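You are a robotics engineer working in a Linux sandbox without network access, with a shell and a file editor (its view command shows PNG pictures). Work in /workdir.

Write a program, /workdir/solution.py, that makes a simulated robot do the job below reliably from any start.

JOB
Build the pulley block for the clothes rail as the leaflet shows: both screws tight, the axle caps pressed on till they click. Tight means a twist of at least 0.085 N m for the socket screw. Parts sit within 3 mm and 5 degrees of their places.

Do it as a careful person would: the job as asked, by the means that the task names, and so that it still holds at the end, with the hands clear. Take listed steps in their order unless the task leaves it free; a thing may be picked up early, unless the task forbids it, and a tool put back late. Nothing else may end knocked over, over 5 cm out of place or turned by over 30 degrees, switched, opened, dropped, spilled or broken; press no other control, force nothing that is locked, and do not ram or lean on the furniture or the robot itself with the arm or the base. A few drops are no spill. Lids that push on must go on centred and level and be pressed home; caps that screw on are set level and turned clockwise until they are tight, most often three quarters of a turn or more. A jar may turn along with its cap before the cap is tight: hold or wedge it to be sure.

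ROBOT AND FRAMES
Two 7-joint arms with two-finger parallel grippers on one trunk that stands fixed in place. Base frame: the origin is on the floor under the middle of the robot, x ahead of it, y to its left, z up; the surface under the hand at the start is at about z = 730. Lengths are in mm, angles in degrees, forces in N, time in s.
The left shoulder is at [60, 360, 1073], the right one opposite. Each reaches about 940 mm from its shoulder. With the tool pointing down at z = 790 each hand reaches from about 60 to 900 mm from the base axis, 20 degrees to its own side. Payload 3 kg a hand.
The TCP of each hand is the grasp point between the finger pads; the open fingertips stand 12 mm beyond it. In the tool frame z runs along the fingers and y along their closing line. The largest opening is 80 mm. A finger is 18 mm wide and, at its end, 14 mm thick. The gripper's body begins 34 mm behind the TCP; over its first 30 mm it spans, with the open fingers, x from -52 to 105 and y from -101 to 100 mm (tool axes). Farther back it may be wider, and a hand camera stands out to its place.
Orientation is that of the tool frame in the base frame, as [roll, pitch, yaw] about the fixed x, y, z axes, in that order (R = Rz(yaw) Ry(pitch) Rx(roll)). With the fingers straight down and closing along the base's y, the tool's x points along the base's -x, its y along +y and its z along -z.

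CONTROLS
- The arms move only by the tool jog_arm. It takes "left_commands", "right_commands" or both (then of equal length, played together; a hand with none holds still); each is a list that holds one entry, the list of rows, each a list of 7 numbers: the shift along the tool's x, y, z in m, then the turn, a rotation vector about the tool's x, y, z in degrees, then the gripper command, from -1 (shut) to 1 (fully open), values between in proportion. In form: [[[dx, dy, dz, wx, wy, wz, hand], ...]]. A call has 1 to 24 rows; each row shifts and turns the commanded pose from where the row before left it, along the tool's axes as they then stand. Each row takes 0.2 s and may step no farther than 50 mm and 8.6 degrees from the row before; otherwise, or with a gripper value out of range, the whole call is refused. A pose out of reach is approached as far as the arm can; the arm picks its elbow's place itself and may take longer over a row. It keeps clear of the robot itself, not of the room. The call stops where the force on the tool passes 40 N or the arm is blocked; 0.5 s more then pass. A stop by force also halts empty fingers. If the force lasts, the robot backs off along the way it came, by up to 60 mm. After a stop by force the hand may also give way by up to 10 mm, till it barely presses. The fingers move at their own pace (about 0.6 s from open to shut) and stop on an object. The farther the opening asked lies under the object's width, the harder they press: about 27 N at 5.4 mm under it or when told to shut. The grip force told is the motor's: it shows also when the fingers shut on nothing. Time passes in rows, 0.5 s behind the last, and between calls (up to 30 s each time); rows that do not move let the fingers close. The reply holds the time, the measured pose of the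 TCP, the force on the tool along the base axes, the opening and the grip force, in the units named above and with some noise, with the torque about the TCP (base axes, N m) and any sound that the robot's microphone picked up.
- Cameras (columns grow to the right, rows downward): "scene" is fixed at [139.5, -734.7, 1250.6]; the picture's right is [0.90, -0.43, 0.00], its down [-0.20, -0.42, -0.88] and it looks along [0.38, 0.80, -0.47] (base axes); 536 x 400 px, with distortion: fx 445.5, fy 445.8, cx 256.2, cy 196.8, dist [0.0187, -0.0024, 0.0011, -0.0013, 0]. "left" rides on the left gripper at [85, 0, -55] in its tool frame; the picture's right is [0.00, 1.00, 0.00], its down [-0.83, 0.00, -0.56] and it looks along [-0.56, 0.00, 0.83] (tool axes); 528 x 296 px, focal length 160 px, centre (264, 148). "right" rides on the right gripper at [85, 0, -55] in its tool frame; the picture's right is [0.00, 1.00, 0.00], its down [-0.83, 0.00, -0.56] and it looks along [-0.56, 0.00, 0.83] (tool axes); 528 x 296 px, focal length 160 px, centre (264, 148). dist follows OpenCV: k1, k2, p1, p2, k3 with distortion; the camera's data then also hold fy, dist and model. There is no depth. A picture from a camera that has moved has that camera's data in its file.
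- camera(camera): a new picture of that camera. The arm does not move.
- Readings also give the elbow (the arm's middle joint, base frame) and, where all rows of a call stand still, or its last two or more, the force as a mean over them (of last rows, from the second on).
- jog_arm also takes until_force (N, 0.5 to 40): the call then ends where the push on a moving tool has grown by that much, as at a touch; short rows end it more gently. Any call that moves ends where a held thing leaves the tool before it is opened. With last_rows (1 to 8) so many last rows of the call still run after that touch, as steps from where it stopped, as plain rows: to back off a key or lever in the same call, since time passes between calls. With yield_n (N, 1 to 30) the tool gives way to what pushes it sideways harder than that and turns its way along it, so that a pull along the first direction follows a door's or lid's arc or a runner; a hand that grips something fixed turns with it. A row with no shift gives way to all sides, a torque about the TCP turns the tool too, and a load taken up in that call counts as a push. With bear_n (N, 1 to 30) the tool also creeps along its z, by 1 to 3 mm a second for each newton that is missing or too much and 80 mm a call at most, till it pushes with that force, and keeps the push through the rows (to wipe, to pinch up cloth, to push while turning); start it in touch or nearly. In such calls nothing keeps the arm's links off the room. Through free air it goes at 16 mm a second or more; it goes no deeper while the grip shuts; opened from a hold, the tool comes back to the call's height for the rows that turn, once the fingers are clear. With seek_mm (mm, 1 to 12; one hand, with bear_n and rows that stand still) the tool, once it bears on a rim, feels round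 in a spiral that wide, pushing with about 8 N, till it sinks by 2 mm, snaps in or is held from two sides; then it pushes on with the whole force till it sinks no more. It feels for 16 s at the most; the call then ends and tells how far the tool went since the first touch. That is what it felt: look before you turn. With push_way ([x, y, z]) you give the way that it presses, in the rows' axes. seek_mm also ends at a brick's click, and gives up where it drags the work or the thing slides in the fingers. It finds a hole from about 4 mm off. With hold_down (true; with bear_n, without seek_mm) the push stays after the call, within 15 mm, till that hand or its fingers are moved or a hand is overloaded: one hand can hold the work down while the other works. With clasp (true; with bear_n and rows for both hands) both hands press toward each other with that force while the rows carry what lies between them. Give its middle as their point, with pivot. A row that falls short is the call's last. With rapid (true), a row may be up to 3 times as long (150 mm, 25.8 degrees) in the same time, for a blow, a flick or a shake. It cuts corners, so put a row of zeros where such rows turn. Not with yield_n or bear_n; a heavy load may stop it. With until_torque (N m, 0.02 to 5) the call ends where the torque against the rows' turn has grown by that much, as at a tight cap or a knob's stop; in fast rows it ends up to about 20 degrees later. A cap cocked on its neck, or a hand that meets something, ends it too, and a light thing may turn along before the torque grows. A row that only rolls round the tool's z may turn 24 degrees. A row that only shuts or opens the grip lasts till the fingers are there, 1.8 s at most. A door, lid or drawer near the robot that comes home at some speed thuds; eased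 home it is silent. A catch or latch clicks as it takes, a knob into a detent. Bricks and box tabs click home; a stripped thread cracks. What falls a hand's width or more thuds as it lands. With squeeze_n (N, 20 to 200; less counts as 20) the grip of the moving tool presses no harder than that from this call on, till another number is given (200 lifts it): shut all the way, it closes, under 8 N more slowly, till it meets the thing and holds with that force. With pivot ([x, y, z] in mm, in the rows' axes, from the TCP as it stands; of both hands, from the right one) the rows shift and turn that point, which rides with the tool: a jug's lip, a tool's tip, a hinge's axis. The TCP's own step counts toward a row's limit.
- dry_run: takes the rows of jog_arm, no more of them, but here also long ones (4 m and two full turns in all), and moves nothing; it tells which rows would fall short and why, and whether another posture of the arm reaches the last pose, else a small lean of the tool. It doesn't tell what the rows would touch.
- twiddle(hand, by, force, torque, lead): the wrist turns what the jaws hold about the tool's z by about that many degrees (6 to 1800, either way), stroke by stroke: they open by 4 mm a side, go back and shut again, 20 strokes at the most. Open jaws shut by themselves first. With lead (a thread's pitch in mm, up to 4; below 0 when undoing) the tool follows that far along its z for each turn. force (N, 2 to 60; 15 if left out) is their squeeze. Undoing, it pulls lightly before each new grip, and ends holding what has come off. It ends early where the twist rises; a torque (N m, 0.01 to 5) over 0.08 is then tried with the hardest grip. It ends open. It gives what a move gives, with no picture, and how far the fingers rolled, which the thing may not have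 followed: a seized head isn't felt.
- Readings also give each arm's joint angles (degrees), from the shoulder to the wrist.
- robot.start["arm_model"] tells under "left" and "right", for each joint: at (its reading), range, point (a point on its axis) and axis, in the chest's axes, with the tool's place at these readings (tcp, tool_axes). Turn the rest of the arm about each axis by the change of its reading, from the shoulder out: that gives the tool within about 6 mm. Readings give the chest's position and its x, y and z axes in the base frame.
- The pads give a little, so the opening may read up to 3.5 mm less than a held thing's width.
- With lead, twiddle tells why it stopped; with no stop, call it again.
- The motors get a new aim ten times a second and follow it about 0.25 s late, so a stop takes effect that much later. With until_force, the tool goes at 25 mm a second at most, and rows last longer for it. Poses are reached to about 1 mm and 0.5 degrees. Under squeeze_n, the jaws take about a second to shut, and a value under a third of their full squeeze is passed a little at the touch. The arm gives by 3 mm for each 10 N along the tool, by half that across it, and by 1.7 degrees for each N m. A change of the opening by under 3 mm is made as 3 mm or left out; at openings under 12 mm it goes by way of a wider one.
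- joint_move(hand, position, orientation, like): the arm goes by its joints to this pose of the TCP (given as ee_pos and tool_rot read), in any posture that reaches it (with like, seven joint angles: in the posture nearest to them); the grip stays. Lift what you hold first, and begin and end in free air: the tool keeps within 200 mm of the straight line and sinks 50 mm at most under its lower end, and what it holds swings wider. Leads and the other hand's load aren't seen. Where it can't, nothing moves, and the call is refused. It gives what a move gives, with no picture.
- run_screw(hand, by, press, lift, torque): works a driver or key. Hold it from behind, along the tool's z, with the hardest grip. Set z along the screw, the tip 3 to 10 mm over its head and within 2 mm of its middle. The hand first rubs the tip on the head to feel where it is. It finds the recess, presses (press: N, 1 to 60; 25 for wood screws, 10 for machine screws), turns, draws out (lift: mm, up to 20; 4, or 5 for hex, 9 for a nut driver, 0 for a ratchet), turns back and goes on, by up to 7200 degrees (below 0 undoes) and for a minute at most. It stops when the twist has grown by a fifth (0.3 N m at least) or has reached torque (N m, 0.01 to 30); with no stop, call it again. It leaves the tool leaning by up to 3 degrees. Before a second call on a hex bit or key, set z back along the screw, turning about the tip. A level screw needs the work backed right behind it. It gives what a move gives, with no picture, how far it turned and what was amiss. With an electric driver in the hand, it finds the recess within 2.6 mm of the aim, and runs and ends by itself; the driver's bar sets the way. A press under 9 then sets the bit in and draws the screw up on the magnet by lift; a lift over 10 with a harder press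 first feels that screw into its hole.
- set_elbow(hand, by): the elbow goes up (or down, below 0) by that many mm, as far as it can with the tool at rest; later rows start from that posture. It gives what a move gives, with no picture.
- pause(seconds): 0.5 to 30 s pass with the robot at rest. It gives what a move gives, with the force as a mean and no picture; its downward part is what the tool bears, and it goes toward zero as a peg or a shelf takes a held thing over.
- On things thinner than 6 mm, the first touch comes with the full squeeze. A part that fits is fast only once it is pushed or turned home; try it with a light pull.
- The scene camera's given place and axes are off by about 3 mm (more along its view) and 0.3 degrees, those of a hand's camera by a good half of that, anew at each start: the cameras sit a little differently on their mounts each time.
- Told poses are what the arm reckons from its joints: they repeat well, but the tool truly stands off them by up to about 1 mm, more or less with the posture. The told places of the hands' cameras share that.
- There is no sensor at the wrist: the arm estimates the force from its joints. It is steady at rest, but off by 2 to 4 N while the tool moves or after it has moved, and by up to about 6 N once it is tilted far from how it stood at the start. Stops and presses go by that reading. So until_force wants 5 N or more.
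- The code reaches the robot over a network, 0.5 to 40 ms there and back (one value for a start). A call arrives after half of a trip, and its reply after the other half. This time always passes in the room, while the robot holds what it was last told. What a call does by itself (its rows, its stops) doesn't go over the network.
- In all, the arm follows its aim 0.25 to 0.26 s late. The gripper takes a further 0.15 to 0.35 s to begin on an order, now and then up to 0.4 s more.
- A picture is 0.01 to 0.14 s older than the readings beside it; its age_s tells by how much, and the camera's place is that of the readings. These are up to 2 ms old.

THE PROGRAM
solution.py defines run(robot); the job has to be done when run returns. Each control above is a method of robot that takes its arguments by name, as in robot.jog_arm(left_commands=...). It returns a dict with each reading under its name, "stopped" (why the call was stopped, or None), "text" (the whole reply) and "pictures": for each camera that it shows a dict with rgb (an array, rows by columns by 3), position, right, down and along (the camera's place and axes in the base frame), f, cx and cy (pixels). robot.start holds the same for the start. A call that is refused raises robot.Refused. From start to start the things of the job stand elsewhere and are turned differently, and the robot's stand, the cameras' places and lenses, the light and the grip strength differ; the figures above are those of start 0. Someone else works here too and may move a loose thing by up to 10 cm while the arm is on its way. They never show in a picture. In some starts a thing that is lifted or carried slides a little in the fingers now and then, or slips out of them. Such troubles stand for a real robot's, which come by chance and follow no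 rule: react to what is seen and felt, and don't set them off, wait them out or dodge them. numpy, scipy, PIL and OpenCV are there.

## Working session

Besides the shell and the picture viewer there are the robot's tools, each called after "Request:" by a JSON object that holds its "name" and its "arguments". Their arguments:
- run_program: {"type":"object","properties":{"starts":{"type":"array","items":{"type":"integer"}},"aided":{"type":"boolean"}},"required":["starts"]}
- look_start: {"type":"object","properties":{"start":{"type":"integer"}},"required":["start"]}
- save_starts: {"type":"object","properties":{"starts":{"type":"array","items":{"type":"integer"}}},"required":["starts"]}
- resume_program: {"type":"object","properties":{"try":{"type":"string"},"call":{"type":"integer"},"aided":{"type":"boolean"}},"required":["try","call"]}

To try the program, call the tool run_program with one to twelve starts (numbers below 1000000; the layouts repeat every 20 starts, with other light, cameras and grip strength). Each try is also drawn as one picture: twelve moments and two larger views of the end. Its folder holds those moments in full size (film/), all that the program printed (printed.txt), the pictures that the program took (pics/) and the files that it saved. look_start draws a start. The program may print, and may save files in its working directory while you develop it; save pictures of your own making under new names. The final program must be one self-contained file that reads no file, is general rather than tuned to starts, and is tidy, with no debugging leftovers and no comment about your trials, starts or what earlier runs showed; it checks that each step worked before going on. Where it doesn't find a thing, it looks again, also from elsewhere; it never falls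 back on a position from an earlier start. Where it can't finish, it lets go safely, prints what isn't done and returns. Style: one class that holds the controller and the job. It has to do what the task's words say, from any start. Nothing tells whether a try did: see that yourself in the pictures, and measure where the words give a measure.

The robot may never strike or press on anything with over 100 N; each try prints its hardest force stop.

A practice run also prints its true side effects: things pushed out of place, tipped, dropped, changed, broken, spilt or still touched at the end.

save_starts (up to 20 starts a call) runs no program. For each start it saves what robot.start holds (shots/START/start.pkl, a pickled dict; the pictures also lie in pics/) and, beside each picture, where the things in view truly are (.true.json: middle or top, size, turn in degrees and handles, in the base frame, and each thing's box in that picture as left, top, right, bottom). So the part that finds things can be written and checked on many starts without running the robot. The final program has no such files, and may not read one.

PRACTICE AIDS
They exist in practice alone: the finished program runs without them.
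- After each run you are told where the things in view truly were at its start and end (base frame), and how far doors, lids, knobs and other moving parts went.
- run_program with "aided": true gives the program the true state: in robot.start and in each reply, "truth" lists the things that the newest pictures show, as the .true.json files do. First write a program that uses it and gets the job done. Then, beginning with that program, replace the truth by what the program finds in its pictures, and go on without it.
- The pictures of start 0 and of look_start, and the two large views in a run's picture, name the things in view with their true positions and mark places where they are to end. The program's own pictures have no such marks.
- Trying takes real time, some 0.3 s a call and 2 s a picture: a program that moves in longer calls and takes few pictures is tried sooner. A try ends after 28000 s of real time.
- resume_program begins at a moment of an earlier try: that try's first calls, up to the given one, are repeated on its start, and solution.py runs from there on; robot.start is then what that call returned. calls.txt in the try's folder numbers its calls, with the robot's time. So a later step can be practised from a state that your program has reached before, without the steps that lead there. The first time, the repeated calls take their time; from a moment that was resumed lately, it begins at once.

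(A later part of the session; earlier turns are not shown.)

```bash
cd /workdir; cat dev/p2.py
```

```text
class PulleyBuilder:
    """Finds the parts with the hand cameras and puts the pulley block together, one hand at a time.

    A thing is a record of its body, its place (None while it is held or missing), the point where it
    was last known to be and the seats where it may stand. A RuntimeError is a snag: the step is tried again.
    """

    ATTEMPTS = 10
    REACH = 780
    SURVEY = [(-130, 170, 950), (70, 200, 950), (-40, 340, 960)]
    WIDER_SURVEY = [(-130, 40, 900), (-130, 400, 920), (40, 60, 920), (130, 420, 940)]

    def __init__(self, robot):
        self.robot = robot
        self.reading = robot.start
        self.hand = 'left'
        self.aim = {hand: self.tool(hand) for hand in SIDES}
        self.opening = {hand: 80 for hand in SIDES}
        self.mount = {hand: np.eye(4) for hand in SIDES}
        self.board_colour = {}
        self.frames = {}
        self.ground = np.full((1100, 1400), TABLE, np.float32)
        self.things = []
        self.held = None
        self.snapped = False
        self.chance = np.random.default_rng(0)

    # The job

    def build(self):
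        steps = [('find the bench and the parts', self.prepare)]
        steps += [(f'fit the {body.name}', self.fit, body, seat) for body, seat in STACK]
        for seat in SCREW_SEATS:
            steps += [('insert a screw', self.fit, SCREW, seat), ('run a screw in', self.run_in, seat)]
        steps += [('tighten a screw', self.tighten, seat) for seat in SCREW_SEATS]
        steps += [('put the screwdriver back', self.return_driver)]
        for seat in CAP_SEATS:
            steps += [('set an axle cap on', self.fit, CAP, seat), ('press an axle cap home', self.press, seat)]
        while steps and self.persist(*steps[0]):
            steps.pop(0)
        self.persist('put down what the hand holds', self.let_go)
        self.persist('take the hands away', self.park)
        print('Not done: ' + '; '.join(step[0] for step in steps) if steps else 'The pulley block is built.')

    def persist(self, title, step, *arguments):
        """Try a step until it works; tells whether it did."""
        for self.attempt in range(self.ATTEMPTS):
            try:
                step(*arguments)
                return True
            except (RuntimeError, self.robot.Refused) as snag:
                print(f'Trying to {title}: {snag}')
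        return False

    def prepare(self):
        self.use('right')
        self.find_bench()
        views = self.calibrate()
        self.use('left')
        views += self.calibrate()
        self.ground[:] = TABLE
        self.furnish(self.frames['left'])
        self.spot_loose_parts(views)

    def fit(self, body, seat):
        """Bring a part of this kind to its seat in the block."""
        self.let_go()
        spare = [thing for thing in self.things if thing.body is body and not thing.fitted]
        thing = min(spare, key=lambda thing: (not thing.begun, np.linalg.norm(thing.near - self.tool()[:3, 3])))
        thing.begun = True
        thing.seats = [seat] + [thing.home] * (thing.home is not None)
        if not self.fetch(thing, seat):
            return
        self.insert(self.held.target)
        self.release()
        self.check_seated(thing, seat)

    def fetch(self, thing, seat):
        """Take a thing so that it can go into a seat, first righting it where needed. False if it sits there already."""
        for _ in range(5):
            views = self.find(thing, seat)
            if thing.seat == seat and seat != thing.home:
                thing.fitted = True
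                return False
            if lean_of(thing.place) < 5 and self.take(thing, self.ways_into(thing, seat, 0), views):
                return True
            if thing.level and not thing.body.stands and self.take(thing, self.ways_into(thing, thing.home, 8), views):
                self.insert(self.held.target)
                self.release()
            elif self.take(thing, self.ways_aside(thing), views):
                self.set_down(self.held.target)
            else:
                raise RuntimeError(f'the hand finds no room at the {thing.body.name}')
        raise RuntimeError(f'the {thing.body.name} does not come to stand upright')

    def check_seated(self, thing, seat):
        place = self.frame() @ pose(seat)
        self.travel(raised(self.tool(), 25))
        fit = confirm([self.picture()], thing.body, place, self.terrain(thing))
        if fit.share < 0.35 or np.linalg.norm(fit.place[:3, 3] - place[:3, 3]) > 2.5:
            self.find(thing, seat)
            if thing.seat != seat:
                raise RuntimeError(f'the {thing.body.name} is not in its seat')
        thing.place, thing.fitted = place, seat != thing.home

    def run_in(self, seat):
        """Turn a screw in with the fingertips, in strokes of two thirds of a turn, till it meets the cheek."""
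        point = carry(self.frame(), [*seat[:2], TIGHT_HEAD + 8])
        start = tool_pose(point, easy_yaw(self.hand, point) + 120)
        self.travel(start, 20)
        self.descend(start)
        turn = np.array([0, 0, 24 / 360, 0, 0, 24])
        stroke = [[0] * 7] + [[*turn, 0]] * 10 + [[0] * 6 + [20]] + [[*-turn, 20]] * 10
        for _ in range(10):
            if self.jog(stroke):
                raise RuntimeError('the hand was stopped in a stroke')

    def tighten(self, seat):
        """Set the driver into a screw and turn till the twist is well over what is asked."""
        driver = next(thing for thing in self.things if thing.body is DRIVER)
        if not self.held:
            self.fetch(driver, driver.home)
        head = carry(self.frame(), [*seat[:2], TIGHT_HEAD])
        hold = self.held.hold
        start = tool_pose(head, easy_yaw(self.hand, head) + 130)
        start[:3, 3] += head - carry(start @ hold, DRIVER_TIP)
        stroke = hold @ pose(yaw=-12) @ np.linalg.inv(hold)
        self.travel(start)
        self.settle(start)
        self.move(self.tool() @ stroke, rest=3)
        idle, width, twists = self.read('moment')[2], self.read('width'), [0]
        self.move(raised(start @ stroke, -5), stride=2, until_force=6)
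        for count in range(21):
            self.move(self.tool() @ stroke, rest=3, bear_n=8)
            twists.append(self.read('moment')[2] - idle)
            depth = head[2] - carry(self.tool() @ hold, DRIVER_TIP)[2]
            if depth > 1.5 and (np.mean(twists[-2:]) > 0.28 or self.read('width') > width + 0.7):
                self.move(self.tool() @ hold @ pose(yaw=6) @ np.linalg.inv(hold), rest=1)
                return
            if count == 7 and depth < 1.5:
                self.jog([[0] * 7] * 3, bear_n=8, seek_mm=4)
        raise RuntimeError('the screw is not tight yet')

    def return_driver(self):
        driver = next(thing for thing in self.things if thing.body is DRIVER)
        if not self.held:
            self.fetch(driver, driver.home)
        self.insert(self.held.origin)
        self.release()
        self.check_seated(driver, driver.home)

    def press(self, seat):
        """Press a cap home with the shut fingers."""
        point = carry(self.frame(), seat) + [0, 0, 17]
        home = tool_pose(point, tool_angles(self.hand, self.tool())[0])
        self.travel(home, 0)
        self.settle(home)
        self.snapped = False
        self.move(raised(home, -3), stride=3, until_force=6)
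        self.move(raised(home, -12), stride=0.6, until_force=20 if self.attempt == 0 else 28)
        if not self.snapped and (self.attempt == 0 or self.tool()[2, 3] > point[2] + 1.5):
            raise RuntimeError('the cap did not click')

    def let_go(self):
        """Put what the hand holds on a free spot, or back where it stood."""
        if self.held:
            if self.held.thing.home is not None and lean_of(self.held.origin) < 5 and self.attempt < 3:
                self.insert(self.held.origin)
                self.release()
            else:
                self.set_down(self.ways_down(self.held)[0].target)

    # Handling

    def take(self, thing, ways, views):
        """Grip a thing in the first of some ways that the arm can go; tells whether there was one."""
        way = next((way for way in ways[:12] if self.can_go([way.tool, way.target @ np.linalg.inv(way.hold)])), None)
        if way is None:
            return False
        body, terrain = thing.body, self.terrain(thing)
        self.travel(way.tool, way.opening)
        view = self.picture()
        last = confirm([view], body, thing.place, terrain)
        if last.share < 0.3 or np.linalg.norm(last.place[:3, 3] - thing.place[:3, 3]) > 3:
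            raise RuntimeError(f'the {body.name} is no longer where it was')
        shift = confirm(views + [view], body, thing.place, terrain, span=1).place[:3, 3] - thing.place[:3, 3]
        tool = nudged(way.tool, [*shift[:2], 0, 0, 0, 0])
        self.descend(tool)
        self.set_fingers(0)
        width = self.read('width')
        if width < 3 or (lean_of(thing.place) < 5 and way.width == body.width and not -4 < width - body.width < 1.5):
            self.set_fingers(way.opening)
            raise RuntimeError(f'the fingers closed to {width:.0f} mm on the {body.name}')
        miss = np.linalg.inv(self.tool()) @ tool
        hold = pose(miss[:3, 3] * [1, 0, 1], pitch=np.degrees(miss[0, 2])) @ way.hold
        self.held = Record(thing=thing, hold=hold, width=width, opening=way.opening, target=way.target, origin=tool @ way.hold)
        thing.place = thing.seat = None
        return True

    def insert(self, target):
        """Lower the held thing into a seat; where it lands on a rim, feel for the way in."""
        tool = target @ np.linalg.inv(self.held.hold)
        self.travel(tool)
        self.settle(tool)
        for force, feel in (6, False), (9, False), (9, True):
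            if feel:
                self.jog([[0] * 7] * 3, bear_n=10, seek_mm=4)
                tool[:2, 3] = self.tool()[:2, 3]
            self.move(raised(tool, -2), stride=3, until_force=force)
            if self.tool()[2, 3] < tool[2, 3] + 1.8:
                return
        raise RuntimeError(f'the {self.held.thing.body.name} stays {self.tool()[2, 3] - tool[2, 3]:.0f} mm above its seat')

    def set_down(self, target):
        tool = target @ np.linalg.inv(self.held.hold)
        self.travel(tool)
        self.move(tool, stride=3, until_force=6)
        self.release()

    def release(self):
        held, self.held = self.held, None
        held.thing.place = self.tool() @ held.hold
        held.thing.near = carry(held.thing.place, held.thing.body.middle)
        self.set_fingers(min(80, held.width + 10))

    def descend(self, tool):
        self.settle(tool)
        for force in 7, 11:
            self.move(tool, stride=4, until_force=force)
            if self.tool()[2, 3] < tool[2, 3] + 1.5:
                return
        raise RuntimeError('the hand met something on its way down')

    # Planning

    def strain(self, tool):
        """How awkward a pose is for the arm; infinite where it is out of range."""
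        yaw, pitch, roll = tool_angles(self.hand, tool)
        turn = abs(yaw - easy_yaw(self.hand, tool[:3, 3]))
        if turn > 145 or abs(roll) > 20 or not -40 < pitch < 72 or reach_to(self.hand, tool[:3, 3]) > self.REACH:
            return np.inf
        return 0.03 * turn + 0.2 * max(0, turn - 110) + 0.5 * abs(pitch) + abs(roll) + self.attempt * 3 * self.chance.random()

    def surroundings(self, thing, place):
        """What stands round a thing at a place, widened by the room that the hand needs and that it likes."""
        terrain = self.terrain(thing)
        cover = np.zeros_like(terrain)
        stamp(cover, thing.body, place)
        terrain[cover > 0] = TABLE
        return widened(terrain, 3), widened(terrain, 9)

    def grips(self, thing):
        """The ways to grip a thing where it lies, the best first."""
        body, found = thing.body, []
        near, roomy = self.surroundings(thing, thing.place)
        upright = lean_of(thing.place) < 45
        ends = [thing.place] + [thing.place @ pose(pitch=180)] * (body.two_ended and not upright)
        height = body.grip if upright else 0 if body.stands else body.solids[:, 6].max() - 6
        spare = 2.5 + 0.8 * (body.solids[:, 6].max() - height) * upright
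        spins = body.spins if upright or not body.round else range(0, 360, 15)
        for place, spin, tilt in itertools.product(ends, spins, range(-180, 180, 5)):
            tool = place @ tool_pose((0, 0, height), spin, tilt)
            if tool[2, 2] > -0.5 or self.strain(tool) == np.inf:
                continue
            slant = np.clip(tool_angles(self.hand, tool)[1] / 20, -1, 1)
            across = carry(np.linalg.inv(tool) @ place, body.rims)[:, 1]
            tool = tool @ pose((4.5 * slant, (across.min() + across.max()) / 2, -5 - 2.5 * abs(slant)))
            width = body.width if body.round else round(np.ptp(across))
            opening = min(80, np.ptp(across) + 14)
            points = hand_points(width, opening)
            rise = max(0, 1 - clearance(near, points, tool))
            tool = raised(tool, rise)
            hold = np.linalg.inv(tool) @ place
            if rise <= spare and distance(body, carry(np.linalg.inv(hold), GRIPPER)).min() > 1:
                cost = self.strain(tool) + 3 * rise + 20 * (clearance(roomy, points, tool) < 0)
                found.append(Record(cost=cost, thing=thing, tool=tool, hold=hold, width=width, opening=opening))
        return sorted(found, key=lambda grip: grip.cost)

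    def ways_into(self, thing, seat, slack):
        """The ways to bring a thing straight into a seat, or to within a slack above it, the best first."""
        near, roomy = self.surroundings(thing, self.frame() @ pose(seat))
        ways = []
        for grip in self.grips(thing)[:40]:
            points = hand_points(grip.width, grip.width + 10)
            for turn in thing.body.turns:
                target = self.frame() @ pose(seat, turn)
                tool = target @ np.linalg.inv(grip.hold)
                cost = self.strain(tool)
                rise = np.inf if cost == np.inf else max(0, 0.5 - clearance(near, points, tool))
                if rise <= slack:
                    swing = abs(tool_angles(self.hand, tool)[0] - tool_angles(self.hand, grip.tool)[0])
                    cost += grip.cost + 0.03 * swing + rise + 20 * (clearance(roomy, points, raised(tool, rise)) < 0)
                    ways.append(Record(**{**vars(grip), 'cost': cost, 'target': raised(target, rise)}))
        return sorted(ways, key=lambda way: way.cost)

    def ways_aside(self, thing):
        """The ways to move a thing to a free spot and to turn it toward how it should stand, the best first."""
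        grips = self.grips(thing)
        wanted = 0 if thing.body.stands else 88
        grips.sort(key=lambda grip: 0.2 * grip.cost + min(abs(lean_of(tool_pose((0, 0, 0), 0, pitch) @ grip.hold) - wanted)
                                                          for pitch in range(-30, 51, 5)))
        return sorted((way for grip in grips[:6] for way in self.ways_down(grip)[:3]), key=lambda way: way.cost)

    def ways_down(self, grip):
        """The ways to set a thing down on a free spot of the board in a given grip, the best first."""
        body, terrain, ways = grip.thing.body, self.terrain(grip.thing), []
        room = distance_transform_edt(terrain[::4, ::4] == BOARD).repeat(4, 0).repeat(4, 1) * 4
        spots = carry(self.frame(), grid(280, 20))
        spots = spots[[max(reach_to(hand, spot) for hand in SIDES) < self.REACH and spot[0] > 330 for spot in spots]]
        costs = np.linalg.norm(spots - grip.thing.near, axis=1) - 20 * np.minimum(heights_at(room, spots), body.radius + 45)
        spot, near = spots[np.argmin(costs)], widened(terrain, 6)
        points = hand_points(grip.width, grip.width + 10)
        for turn, pitch in itertools.product(range(-135, 136, 15), range(-35, 56, 5)):
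            tool = tool_pose(spot, easy_yaw(self.hand, spot) + turn, pitch)
            tool[:2, 3] += spot[:2] - carry(tool @ grip.hold, body.middle)[:2]
            tool = raised(tool, -clearance(terrain, body.rims, tool @ grip.hold))
            drop = max(0, 0.5 - clearance(near, points, tool))
            target = raised(tool, drop) @ grip.hold
            cost = abs(lean_of(target) - (0 if body.stands else 88)) + 1.5 * drop + 0.05 * abs(abs(turn) - 90) + 0.1 * self.strain(tool)
            ways.append(Record(**{**vars(grip), 'cost': cost + 0.2 * getattr(grip, 'cost', 0), 'target': target}))
        return sorted(ways, key=lambda way: way.cost)

    # Seeing

    def frame(self):
        return self.frames[self.hand]

    def terrain(self, without=None):
        terrain = self.ground.copy()
        for thing in self.things:
            if thing is not without and thing.place is not None:
                stamp(terrain, thing.body, thing.place)
        return terrain

    def picture(self):
        shot = self.robot.camera(camera=self.hand)['pictures'][self.hand]
        return hand_view(shot, self.tool(), self.read('width'), self.mount[self.hand], self.board_colour.get(self.hand))

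    def find_bench(self):
        for point in (400, -60, 1030), (520, -200, 1060), (520, 60, 1060), (330, -100, 950):
            self.travel(tool_pose(point))
            frame = match_bench(self.picture())
            if frame is not None:
                self.frames = {hand: frame for hand in SIDES}
                self.furnish(frame)
                return
        raise RuntimeError('the two cheeks are not to be seen')

    def furnish(self, frame):
        """Enter the fixtures and all the things that the job begins with."""
        stamp(self.ground, FIXTURES, frame)
        self.things = [Record(body=body, home=home, seats=[home], seat=None, fitted=body is LOWER_CHEEK, begun=False,
                              place=frame @ pose(home), near=carry(frame, home)) for body, home in CHEEKS + RACKED]
        self.things += [Record(body=body, home=None, seats=[], seat=None, fitted=False, begun=False,
                               place=None, near=carry(frame, (-100, 0, BOARD))) for body in LOOSE]

    def survey(self, stations):
        views = []
        for x, y, z in stations:
            self.travel(tool_pose(carry(self.frame(), (x, y * SIDES[self.hand], z))))
            views.append(self.picture())
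        return views

    def calibrate(self):
        """Learn how the camera sits on the hand and where this arm finds the bench; gives the pictures of the table."""
        side, frame = SIDES[self.hand], self.frame()
        views = self.survey(self.SURVEY[::-1])
        for yaw, x in (70 * side, 49), (0, 85), (-90 * side, 49):
            self.travel(tool_pose(carry(frame, (x, 0, 830)), yaw))
            views.append(self.picture())
        self.mount[self.hand], frame = fit_mount(views, frame)
        board = carry(frame, grid(280, 10) * [0.5, 1, 1] + [0, 0, BOARD])
        self.board_colour[self.hand] = colour_of(views[:3], board)
        for view in views:
            view.camera = view.told @ self.mount[self.hand]
            view.colours = colour_maps(view, self.board_colour[self.hand])
        if edge_support(views[3:], UPPER_CHEEK, frame @ pose(CHEEKS[1][1]))[0] < 0.2:
            raise RuntimeError('the pictures of the cheeks do not agree')
        self.frames[self.hand] = frame
        return views[:3]

    def candidates(self, views, body, count):
        """Fits of a body to what the pictures show on the table beside the known things, the best first."""
        terrain, fits = self.terrain(), []
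        known = [thing for thing in self.things if thing.place is not None]
        xs, ys = np.meshgrid(np.arange(-228, 260, 3.0), np.arange(-540, 541, 3.0), indexing='ij')
        area = carry(self.frame(), np.stack([xs, ys, 0 * xs], -1))
        area[..., 2] = cv2.erode(heights_at(terrain, area), np.ones((13, 13))) + 8
        for peak in colour_peaks(views, body, area, known, count):
            fit = recognise(best_views(views, peak)[:2], body, peak, terrain, 8)
            if fit.share > 0.35 and all(np.linalg.norm(fit.place[:3, 3] - other.place[:3, 3]) > 12 for other in known):
                fits.append(fit)
        fits.sort(key=lambda fit: -fit.merit)
        return [fit for index, fit in enumerate(fits)
                if all(np.linalg.norm(fit.place[:3, 3] - other.place[:3, 3]) > 12 for other in fits[:index])]

    def spot_loose_parts(self, views):
        things = [thing for thing in self.things if thing.home is None and not thing.fitted]
        for thing in things:
            thing.place = None
        for body in {thing.body.name: thing.body for thing in things}.values():
            alike = [thing for thing in things if thing.body is body]
            for thing, fit in zip(alike, self.candidates(views, body, len(alike) + 3)):
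                thing.place, thing.near = fit.place, carry(fit.place, body.middle)

    def find(self, thing, seat):
        """Look closely at a thing where it was last; failing that, search the table for it. Gives the close pictures."""
        views = self.inspect(thing, thing.near, seat)
        if thing.place is not None:
            return views
        for stations in [], self.SURVEY, self.WIDER_SURVEY:
            for hand in sorted(SIDES, key=lambda hand: hand != self.hand) if stations else []:
                self.use(hand)
                views += self.survey(stations)
            for fit in self.candidates(views, thing.body, 6)[:3 if stations else 1]:
                close = self.inspect(thing, carry(fit.place, thing.body.middle), seat)
                if thing.place is not None:
                    return close
        raise RuntimeError(f'the {thing.body.name} is not to be found')

    def inspect(self, thing, point, seat):
        """Look at a point from two sides and set the thing's place by that, or to None if it is not there."""
        body, goal = thing.body, carry(self.frame(), seat)
        self.use(min(SIDES, key=lambda hand: reach_to(hand, point) - 40 * (hand == self.hand)
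                     + 1000 * (reach_to(hand, goal) > self.REACH - 10) + 2000 * (reach_to(hand, point) > self.REACH - 10)))
        views = self.look_round(thing, point)
        terrain, fits = self.terrain(thing), []
        for seat in thing.seats:
            place = self.frame() @ pose(seat)
            if np.linalg.norm((place[:3, 3] - point)[:2]) < 30:
                fits.append(confirm(views, body, place, terrain))
                fits[-1].seat = seat
        if not any(fit.share > 0.5 for fit in fits):
            fits.append(recognise(views, body, point, terrain, 10))
        fit = max(fits, key=lambda fit: fit.merit)
        thing.place = thing.seat = None
        if fit.share > 0.42 and fit.merit > 1.5:
            thing.place, thing.near, thing.seat, thing.level = fit.place, carry(fit.place, body.middle), fit.seat, fit.level
        return views

    def look_round(self, thing, point):
        terrain, stations, views = self.terrain(thing), [], []
        roomy, points = self.airway(), hand_points(0, self.opening[self.hand])
        for yaw in easy_yaw(self.hand, point) + np.arange(-135, 136, 15):
            tool = tool_pose(point + [0, 0, 30 + min(thing.body.radius, 60)], yaw) @ pose((-35, 0, 0))
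            tool = raised(tool, max(0, -clearance(roomy, points, tool)))
            ray = np.linspace(point, carry(tool, CAMERA_IN_HAND), 60)[8:]
            hidden = (heights_at(terrain, ray) > ray[:, 2] + 5).any()
            stations.append((yaw, tool, tool[2, 3] + 200 * hidden + self.strain(tool)))
        now = tool_angles(self.hand, self.tool())[0]
        pairs = [pair for pair in itertools.permutations(stations, 2) if 70 < abs(pair[0][0] - pair[1][0]) < 95]
        for _, tool, _ in min(pairs, key=lambda pair: pair[0][2] + pair[1][2] + 0.05 * abs(pair[0][0] - now)):
            self.travel(tool)
            views.append(self.picture())
        return views

    # Moving

    def read(self, name, hand=None):
        return self.reading[f'{hand or self.hand}_{name}']

    def tool(self, hand=None):
        return pose(self.read('ee_pos', hand), *self.read('tool_rot', hand)[::-1])

    def use(self, hand):
        if hand != self.hand:
            self.park()
            self.hand = hand

    def park(self):
        self.travel(tool_pose((330, 450 * SIDES[self.hand], 1000)))

    def airway(self):
        """The heights over which the hand and its load travel."""
        return np.maximum(widened(self.terrain(), 12), BOARD + 22) + 10

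    def course(self, start, end, spacing):
        """Poses on the straight way between two poses, spacing mm or a quarter as many degrees apart."""
        ends = np.array([[*tool[:3, 3], *tool_angles(self.hand, tool)] for tool in (start, end)])
        change = ends[1] - ends[0]
        count = int(max(np.linalg.norm(change[:3]), 4.1 * np.linalg.norm(change[3:])) / spacing) + 1
        return [tool_pose(values[:3], *values[3:]) for values in np.linspace(*ends, count + 1)]

    def travel(self, target, opening=None):
        """Go to a pose, or to the lowest clear point above it, passing just over what stands in the way."""
        opening = self.opening[self.hand] if opening is None else opening
        airway, points = self.airway(), hand_points(0, max(opening, self.read('width')))
        if self.held:
            points = np.vstack([points, carry(self.held.hold, self.held.thing.body.rims)])
        path = [raised(tool, max(0, -clearance(airway, points, tool))) for tool in self.course(self.tool(), target, 16)]
        target = path[-1]
        heights = maximum_filter1d([tool[2, 3] for tool in path], 5)
        heights = np.minimum(np.maximum.accumulate(heights), np.maximum.accumulate(heights[::-1])[::-1])
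        path = [raised(tool, height - tool[2, 3]) for tool, height in zip(path, heights)]
        for _ in range(2):
            if self.tool()[2, 3] < heights[0] - 4:
                self.move(path[0])
        self.opening[self.hand] = opening
        stopped = self.jog(self.rows_through(path[2:-1:2] + [path[-1], target], 45) + [[0] * 6 + [opening]])
        if stopped or np.linalg.norm(self.tool()[:3, 3] - target[:3, 3]) > 15:
            raise RuntimeError(f'the {self.hand} hand did not get through')

    def settle(self, tool):
        """Bring the hand exactly above a pose."""
        for _ in range(2):
            above = raised(tool, self.aim[self.hand][2, 3] - tool[2, 3])
            if np.linalg.norm(offset(self.aim[self.hand], above)) > 0.5:
                self.move(above)

    def move(self, target, stride=30, rest=0, **options):
        return self.jog(self.rows_through([target], stride) + [[0] * 6 + [self.opening[self.hand]]] * rest, **options)

    def set_fingers(self, opening):
        self.opening[self.hand] = opening
        self.jog([[0] * 6 + [opening]] * 2)

    def rows_through(self, path, stride, swing=8):
        """Rows of a shift (mm), a turn (degrees) and an opening (mm) that lead from here through some poses."""
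        rows = []
        for start, end in zip([self.aim[self.hand]] + path, path):
            step = np.linalg.inv(start) @ end
            turn = Rotation.from_matrix(step[:3, :3]).as_rotvec(degrees=True)
            count = int(max(np.linalg.norm(step[:3, 3]) / stride, np.linalg.norm(turn) / swing)) + 1
            for index in range(count):
                shift = Rotation.from_rotvec(-turn * index / count, degrees=True).apply(step[:3, 3])
                rows.append([*shift / count, *turn / count, self.opening[self.hand]])
        return rows

    def commands(self, rows):
        scaled = np.array(rows) / [1000, 1000, 1000, 1, 1, 1, 40] - [0, 0, 0, 0, 0, 0, 1]
        return {f'{self.hand}_commands': [scaled.tolist()]}

    def can_go(self, poses):
        path = [tool for start, end in zip([self.tool()] + poses, poses) for tool in self.course(start, end, 300)[1:]]
        return 'every row is in reach' in self.robot.dry_run(**self.commands(self.rows_through(path, 1000, 180)))['text']

    def follow_aim(self, rows, exact):
        """Keep track of the commanded pose. The arm scatters about it, so a reading only draws it part of the way."""
        aim = self.aim[self.hand]
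        for row in rows:
            aim = aim @ nudged(np.eye(4), row[:6])
        miss = offset(aim, self.tool())
        self.aim[self.hand] = nudged(aim, miss * (0.3 if exact and np.linalg.norm(miss) < 1.8 else 1))

    def jog(self, rows, **options):
        """Play rows; tells whether something stopped them."""
        for first in range(0, len(rows), 24):
            self.reading = self.robot.jog_arm(**self.commands(rows[first:first + 24]), **options)
            self.follow_aim(rows[first:first + 24], exact=not self.reading['stopped'] and 'bear_n' not in options)
            self.snapped |= 'heard' in self.reading['text'] and 'snap' in self.reading['text']
            if self.held and self.read('width') < 3:
                held, self.held = self.held, None
                held.thing.near = carry(self.tool() @ held.hold, held.thing.body.middle)
                held.thing.near[2] = heights_at(self.terrain(), held.thing.near) + 8
                raise RuntimeError(f'the {held.thing.body.name} slipped from the fingers')
            if self.reading['stopped']:
                return True
        return False


def run(robot):
    PulleyBuilder(robot).build()
```

```bash
cd /workdir; cat dev/p1.py
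```

```text
"""Builds the pulley block for the clothes rail. Lengths are in mm and angles in degrees."""
import itertools
from types import SimpleNamespace as Record

import cv2
import numpy as np
from scipy.ndimage import distance_transform_edt, maximum_filter1d
from scipy.spatial.distance import cdist
from scipy.spatial.transform import Rotation


TABLE, BOARD = 730, 742


def pose(position=(0, 0, 0), yaw=0, pitch=0, roll=0):
    matrix = np.eye(4)
    matrix[:3, :3] = Rotation.from_euler('xyz', [roll, pitch, yaw], degrees=True).as_matrix()
    matrix[:3, 3] = position
    return matrix


def carry(matrix, points):
    return np.asarray(points, float) @ matrix[:3, :3].T + matrix[:3, 3]


def nudged(matrix, change):
    """Shift a pose (mm) and turn it about its own origin (degrees), in the outer frame's axes."""
    result = matrix.copy()
    result[:3, :3] = Rotation.from_rotvec(change[3:6], degrees=True).as_matrix() @ matrix[:3, :3]
    result[:3, 3] += change[:3]
    return result


def offset(start, end):
    """The change by which one pose is nudged into another."""
    turn = Rotation.from_matrix(end[:3, :3] @ start[:3, :3].T).as_rotvec(degrees=True)
    return np.r_[end[:3, 3] - start[:3, 3], turn]


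def slab(x, y, z, radius=0):
    """An upright prism with rounded corners, given by its spans."""
    return (np.mean(x), np.mean(y), np.ptp(x) / 2, np.ptp(y) / 2, radius, *z)


def disc(radius, z, x=0, y=0):
    return (x, y, radius, radius, radius, *z)


def prism_distance(prisms, points, longer=0):
    x, y, half_x, half_y, radius, low, high = prisms.T
    dx = np.abs(points[..., 0, None] - x) - half_x + radius
    dy = np.abs(points[..., 1, None] - y) - half_y + radius
    side = np.hypot(np.maximum(dx, 0), np.maximum(dy, 0)) + np.minimum(np.maximum(dx, dy), 0) - radius
    end = np.maximum(low - points[..., 2, None], points[..., 2, None] - high) - longer
    return (np.hypot(np.maximum(side, 0), np.maximum(end, 0)) + np.minimum(np.maximum(side, end), 0)).min(-1)


def distance(body, points):
    """Signed distance of points, in the body's own frame, from its surface."""
    outside = prism_distance(body.solids, points)
    if len(body.holes):
        return np.maximum(outside, -prism_distance(body.holes, points, longer=0.5))
    return outside


def outline(prism, spacing):
    """Points round a prism's foot and the directions of its rim there."""
    x, y, half_x, half_y, radius, low, _ = prism
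    angles = np.radians([np.linspace(a, a + 90, 13) for a in (0, 90, 180, 270)])
    corners = np.array([[1, 1], [-1, 1], [-1, -1], [1, -1]]) * [half_x - radius, half_y - radius]
    path = (corners[:, None] + radius * np.stack([np.cos(angles), np.sin(angles)], -1)).reshape(-1, 2)
    path = np.vstack([path, path[:1]]) + [x, y]
    length = np.r_[0, np.cumsum(np.linalg.norm(np.diff(path, axis=0), axis=1))]
    count = max(12, int(length[-1] / spacing))
    marks = (np.arange(count) + 0.5) * length[-1] / count
    behind, ahead = (np.stack([np.interp(marks + d, length, path[:, 0]), np.interp(marks + d, length, path[:, 1]),
                               np.full(count, low)], -1) for d in (-0.2, 0.2))
    return (behind + ahead) / 2, (ahead - behind) * length[-1] / count / 0.4


def shape(solids, holes=(), spacing=1.5, **facts):
    """A body of upright prisms with prisms cut out of it, and points along all their rims."""
    body = Record(solids=np.array(solids, float), holes=np.array(holes, float).reshape(-1, 7), spacing=spacing, **facts)
    body.outlines = [(prism, *outline(prism, spacing)) for prism in [*body.solids, *body.holes]]
    body.rims = np.vstack([points + [0, 0, lift] for prism, points, _ in body.outlines for lift in (0, prism[6] - prism[5])])
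    body.steps = np.vstack([steps for _, _, steps in body.outlines for _ in range(2)])
    on_surface = np.abs(distance(body, body.rims)) < 0.2
    body.rims, body.steps = body.rims[on_surface], body.steps[on_surface]
    body.radius = np.linalg.norm(body.rims, axis=1).max()
    return body


def visible_edges(body, to_camera):
    """The rims and upright contours of a body that a camera can see: points and steps along them."""
    eye = np.linalg.inv(to_camera)[:3, 3]
    points, steps = [body.rims], [body.steps]
    for x, y, half_x, half_y, radius, low, high in body.solids:
        corners = np.array([[1, 1], [-1, 1], [-1, -1], [1, -1]]) * [half_x - radius, half_y - radius] + [x, y]
        if radius:
            rays = eye[:2] - corners
            gaps = np.maximum(np.linalg.norm(rays, axis=1), radius)
            angles = np.arctan2(rays[:, 1], rays[:, 0]) + np.outer([1, -1], np.arccos(radius / gaps))
            corners = np.unique((corners + radius * np.stack([np.cos(angles), np.sin(angles)], -1)).reshape(-1, 2), axis=0)
        count = max(1, round((high - low) / body.spacing))
        heights = low + (np.arange(count) + 0.5) * (high - low) / count
        lines = np.array([[*corner, z] for corner in corners for z in heights])
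        lines = lines[np.abs(distance(body, lines)) < 0.05]
        points.append(lines)
        steps.append(np.tile([0, 0, (high - low) / count], (len(lines), 1)))
    points, steps = np.vstack(points), np.vstack(steps)
    rays = eye - points
    rays /= np.linalg.norm(rays, axis=1, keepdims=True)
    marks = np.r_[0.6, np.arange(1.5, min(2 * body.radius, 45), 1.5)]
    seen = distance(body, points[:, None] + rays[:, None] * marks[:, None]).min(1) > -0.1
    return points[seen], steps[seen]


def pixels(view, points):
    """Where points in the camera's frame lie in the picture."""
    return points[..., :2] / np.maximum(points[..., 2:], 1) * view.focal + view.centre


def sample(image, spots):
    flat = spots.reshape(-1, spots.shape[-2], 2).astype(np.float32)
    values = cv2.remap(image, flat, None, cv2.INTER_LINEAR, borderMode=cv2.BORDER_CONSTANT)
    return values.reshape(spots.shape[:-1] + image.shape[2:])


def heights_at(terrain, points):
    rows = np.clip(np.rint(points[..., 0]).astype(int), 0, terrain.shape[0] - 1)
    columns = np.clip(np.rint(points[..., 1]).astype(int) + terrain.shape[1] // 2, 0, terrain.shape[1] - 1)
    return terrain[rows, columns]


def prism_corners(prism):
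    foot = outline(prism, 3)[0]
    return np.vstack([foot, foot + [0, 0, prism[6] - prism[5]]])


def stamp(terrain, body, place):
    """Raise the terrain, a map of heights with a cell for each square millimetre, to cover a body."""
    for prism in body.solids:
        points = carry(place, prism_corners(prism))
        cells = np.rint(points[:, 1::-1] + [terrain.shape[1] // 2, 0]).astype(np.int32)
        low, high = np.clip([cells.min(0), cells.max(0) + 1], [[0], [1]], np.array(terrain.shape[::-1]) - [[1], [0]])
        patch = terrain[low[1]:high[1], low[0]:high[0]]
        cover = cv2.fillConvexPoly(np.zeros_like(patch), cv2.convexHull((cells - low).astype(np.int32)), points[:, 2].max())
        np.maximum(patch, cover, out=patch)


def hide(mask, view, points):
    """Blank the part of a picture that some points in the base frame enclose."""
    spots = pixels(view, carry(np.linalg.inv(view.camera), points))
    cv2.fillConvexPoly(mask, cv2.convexHull(np.clip(np.rint(spots), -4000, 4000).astype(np.int32)), 0)


def drawn_edges(view, body, to_camera, terrain=None):
    """Visible edge points of a body with their pixels, normals and weights in the picture."""
    points, steps = visible_edges(body, to_camera)
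    spots = pixels(view, carry(to_camera, points))
    along = pixels(view, carry(to_camera, points + steps)) - spots
    lengths = np.linalg.norm(along, axis=1) + 1e-6
    normals = along[:, ::-1] * [1, -1] / lengths[:, None]
    overlap = np.exp(-0.5 * cdist(spots, spots, 'sqeuclidean') / 1.2 ** 2) * (normals @ normals.T) ** 2 @ lengths
    weights = lengths / np.maximum(1, overlap / 3)
    if terrain is not None:
        world = carry(view.camera @ to_camera, points)
        rays = world[:, None] + (view.camera[:3, 3] - world)[:, None] * np.linspace(0.005, 0.6, 50)[:, None]
        weights = weights * (heights_at(terrain, rays) < rays[..., 2] + 2).all(1)
    return Record(points=points, spots=spots, normals=normals, weights=weights)


def ramp(values, low, high):
    return np.clip((values - low) / (high - low), 0, 1)


def colour_maps(view, board_colour):
    """How much each pixel looks like each of the parts' materials, judged against the board."""
    logs = np.log(view.image + 6) - board_colour
    red, blue = logs[..., 0] - logs[..., 1], logs[..., 2] - logs[..., 1]
    window = int(np.clip(75 * view.focal / (view.camera[2, 3] - TABLE), 20, 100)) * 2 + 1
    around = np.log(cv2.medianBlur(view.image.astype(np.uint8), window) + 6.0) - board_colour
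    bright = logs[..., 1] - around[..., 1]
    neutral = ramp(np.abs(red - blue), 0.4, 0.2) * ramp(np.abs(red + blue - 0.1), 0.3, 0.2)
    unlike = np.linalg.norm(logs - around - bright[..., None], axis=2)
    maps = {'red': ramp(red + blue, 0.25, 0.45) * ramp(red, 0.3, 0.5),
            'blue': ramp(blue, 0.14, 0.28),
            'yellow': np.maximum(ramp(red + blue, -0.05, -0.25), ramp(bright, 0.5, 0.8) * ramp(red + blue, 0.06, 0)),
            'white': ramp(bright, 0.15, 0.4) * neutral,
            'black': ramp(bright, -0.15, -0.45) * neutral,
            'steel': np.maximum(ramp(np.abs(bright), 0.1, 0.3), ramp(unlike, 0.05, 0.12)) * neutral,
            'wood': ramp(bright, 0.1, 0.3) * ramp(red - blue, 0.15, 0.25)}
    return {name: values.astype(np.float32) for name, values in maps.items()}


def edge_support(views, body, place, shifts=np.zeros((1, 3)), reach=1.0, terrain=None):
    """For each shift of a body, the share of its edges in view that the pictures show, and their length."""
    shown, length = np.zeros(len(shifts)), np.zeros(len(shifts))
    for view in views:
        to_view = np.linalg.inv(view.camera)
        edges = drawn_edges(view, body, to_view @ place, terrain)
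        spots = pixels(view, carry(to_view, carry(place, edges.points) + shifts[:, None]))
        sides = spots + reach * edges.normals, spots - reach * edges.normals
        first, second = (sample(view.image, side) for side in sides)
        contrast = (((first - second) / (first + second + 20)) ** 2).sum(-1)
        support = contrast / (contrast + 0.12 ** 2 * reach)
        if view.colours:
            support *= 0.5 + 0.5 * np.maximum(*(sample(view.colours[body.colour], side) for side in sides))
        weights = edges.weights * (sample(view.clear, spots) > 0.99)
        shown += (support * weights).sum(1)
        length += weights.sum(1)
    return shown / (length + 10), length


def fit_edges(pairs, relative, spread, widths=(2.0, 1.0, 0.7), terrain=None):
    """Find the parameters under which the bodies' edges lie on the pictures' edges.

    pairs: (view, body); relative(parameters): each body's pose in its camera; spread: how far
    each parameter may be off; widths: the search range of each round, in pixels.
    """
    spread = np.asarray(spread, float)
    free = np.flatnonzero(spread)
    found = np.zeros(len(spread))
    for width in widths:
        offsets = np.arange(-3 * width - 1, 3 * width + 1.01, 0.25)
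        moved = [relative(found + 0.01 * spread[k] * np.eye(len(spread))[k]) for k in free]
        slopes, profiles, weights = [], [], []
        for index, ((view, body), to_camera) in enumerate(zip(pairs, relative(found))):
            edges = drawn_edges(view, body, to_camera, terrain)
            slopes.append(np.stack([((pixels(view, carry(poses[index], edges.points)) - edges.spots) * edges.normals).sum(1)
                                    for poses in moved], 1) * 100)
            colours = sample(view.image, edges.spots[:, None] + edges.normals[:, None] * offsets[:, None])
            rises = (colours[:, 4:] - colours[:, :-4]) / (colours.mean(1, keepdims=True) + 10)
            profiles.append(np.linalg.norm(rises, axis=2))
            weights.append(edges.weights * (sample(view.clear, edges.spots) > 0.99))
        slopes, profiles, weights = np.vstack(slopes), np.vstack(profiles), np.concatenate(weights)
        offsets, before = offsets[2:-2], found[free] / spread[free]
        change = np.zeros(len(free))
        for _ in range(12):
            near = np.exp(-0.5 * ((offsets - (slopes @ change)[:, None]) / width) ** 2)
            votes = (profiles / 0.12) ** 4 * near + 1e-9
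            targets = votes @ offsets / votes.sum(1)
            strength = (profiles * near).max(1)
            trust = weights * strength ** 2 / (strength ** 2 + 0.15 ** 2)
            trust = trust / (1 + ((targets - slopes @ change) / width) ** 2) / width ** 2 * 0.2
            change = np.linalg.solve((slopes.T * trust) @ slopes + np.eye(len(free)), slopes.T @ (trust * targets) - before)
        found[free] += change * spread[free]
    return found


def lean_of(place):
    """The angle between a pose's z axis and the vertical."""
    return np.degrees(np.arccos(np.clip(place[2, 2], -1, 1)))


def grid(span, step):
    marks = np.arange(-(span // step), span // step + 1) * step
    return np.array([(x, y, 0.0) for x in marks for y in marks])


def settle_on_edges(views, body, place, spread, terrain):
    """Refine a pose; gives it with the share and the length of its edges that the pictures show."""
    spread = [*spread[:5], 0 if body.round and lean_of(place) % 180 < 1 else spread[5]]
    change = fit_edges([(view, body) for view in views],
                       lambda change: [np.linalg.inv(view.camera) @ nudged(place, change) for view in views],
                       spread, terrain=terrain)
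    place = nudged(place, change)
    share, length = edge_support(views, body, place, terrain=terrain)
    return Record(body=body, place=place, share=share[0], merit=(share[0] - 0.3) * length[0] ** 0.5, seat=None, level=not spread[3])


def confirm(views, body, place, terrain, span=3):
    """Find a body within a few millimetres of a pose that it is expected to have."""
    shifts = grid(span, 1)
    best = shifts[np.argmax(edge_support(views, body, place, shifts, terrain=terrain)[0])]
    return settle_on_edges(views, body, nudged(place, [*best, 0, 0, 0]), [2, 2, 0.5, 0, 0, 3], terrain)


def recognise(views, body, near, terrain, span):
    """Find how a body rests near a point: standing, lying, upside down or leaning on something."""
    ground = cv2.erode(terrain, np.ones((5, 5)))
    uneven = np.ptp(heights_at(terrain, near + grid(body.radius + 3, 3))) > 3
    step = np.mean([np.linalg.norm(view.camera[:3, 3] - near) / view.focal for view in views]) * 1.5
    shifts, guesses = grid(span, step), []
    for stable, attitude in [(True, a) for a in body.rests] + [(False, a) for a in body.leans if uneven]:
        rims, places = carry(attitude, body.rims), near - carry(attitude, body.middle) + shifts
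        places[:, 2] = (heights_at(ground, rims[::2] + places[:, None]) - rims[::2, 2]).max(1)
        place = nudged(attitude, [*np.median(places, 0), 0, 0, 0])
        share, length = edge_support(views, body, place, places - place[:3, 3], reach=1.8)
        merits = (share - 0.3) * length ** 0.5
        guesses.append((merits.max(), stable, nudged(attitude, [*places[np.argmax(merits)], 0, 0, 0])))
    guesses.sort(key=lambda guess: -guess[0])
    fits = [settle_on_edges(views, body, place, [3, 3, 0.5, 0, 0, 8], terrain)
            for _, _, place in [guess for guess in guesses if guess[1]][:4]]
    for _, _, place in [guess for guess in guesses if not guess[1]][:4]:
        fit = settle_on_edges(views, body, place, [3, 3, 3, 8, 8, 8], terrain)
        fit.merit *= 0.92
        if min(abs(lean_of(fit.place) - lean_of(rest)) for rest in body.rests) > 8:
            fits.append(fit)
    fits.sort(key=lambda fit: -fit.merit)
    fits[0].rivals = fits[1:]  # DEV
    return fits[0]


def colour_peaks(views, body, area, known, count):
    """The cells of an area (rows by columns of base points, 3 mm apart) most like a body in colour."""
    total, seen = np.zeros(area.shape[:2], np.float32), np.zeros(area.shape[:2], np.float32)
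    for view in views:
        colour = view.colours[body.colour].copy()
        for other in known:
            if other.body.colour == body.colour:
                for prism in other.body.solids:
                    hide(colour, view, carry(other.place, prism_corners(prism + [0, 0, 3, 3, 3, -2, 2])))
        spots = pixels(view, carry(np.linalg.inv(view.camera), area))
        weight = sample(view.clear, spots) / (((area - view.camera[:3, 3]) ** 2).sum(-1) / 300 ** 2)
        total += sample(colour, spots) * weight
        seen += weight
    likeness = total / (seen + 0.05) * (area[..., 2] < 800)
    size = min(body.radius, 25) / 3
    likeness = cv2.GaussianBlur(likeness, (0, 0), 0.55 * size) - 0.5 * cv2.GaussianBlur(likeness, (0, 0), 1.5 * size)
    peaks = []
    while len(peaks) < count and likeness.max() > 0.06:
        peaks.append(area[np.unravel_index(np.argmax(likeness), likeness.shape)])
        likeness[np.linalg.norm(area - peaks[-1], axis=2) < 1.3 * body.radius] = 0
    return peaks



def best_views(views, point):
    """The pictures in the order of how well they show a point."""
    def drawback(view):
        spot = pixels(view, carry(np.linalg.inv(view.camera), [point]))
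        return np.linalg.norm(view.camera[:3, 3] - point) + 1000 * (sample(view.clear, spot)[0] < 0.9)
    return sorted(views, key=drawback)


def hand_view(shot, tool, width, mount, board_colour):
    """A hand camera's picture with the camera's pose and a mask of what the fingers leave clear."""
    told = pose(shot['position'])
    told[:3, :3] = Rotation.from_matrix(np.stack([shot['right'], shot['down'], shot['along']], 1)).as_matrix()
    view = Record(image=cv2.GaussianBlur(np.float32(shot['rgb']), (0, 0), 0.6), focal=shot['f'],
                  centre=np.array([shot['cx'], shot['cy']]) - 0.5, told=told, camera=told @ mount, colours=None)
    view.clear = np.zeros(view.image.shape[:2], np.float32)
    view.clear[2:-16, 2:-2] = 1
    for side in 1, -1:
        finger = [[x, side * (width / 2 + y), z] for x in (-11, 11) for y, z in ((-1, 13), (17, 13), (-1, -36), (30, -36))]
        hide(view.clear, view, carry(tool, finger))
    if board_colour is not None:
        view.colours = colour_maps(view, board_colour)
    return view


def colour_of(views, points):
    """The median hue that the pictures show at some points, as logarithms against green."""
    logs = []
    for view in views:
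        spots = pixels(view, carry(np.linalg.inv(view.camera), points))
        logs.append(np.log(sample(view.image, spots) + 6)[sample(view.clear, spots) > 0.99])
    logs = np.vstack(logs)
    return np.median(logs - logs[:, 1:2], 0)
```

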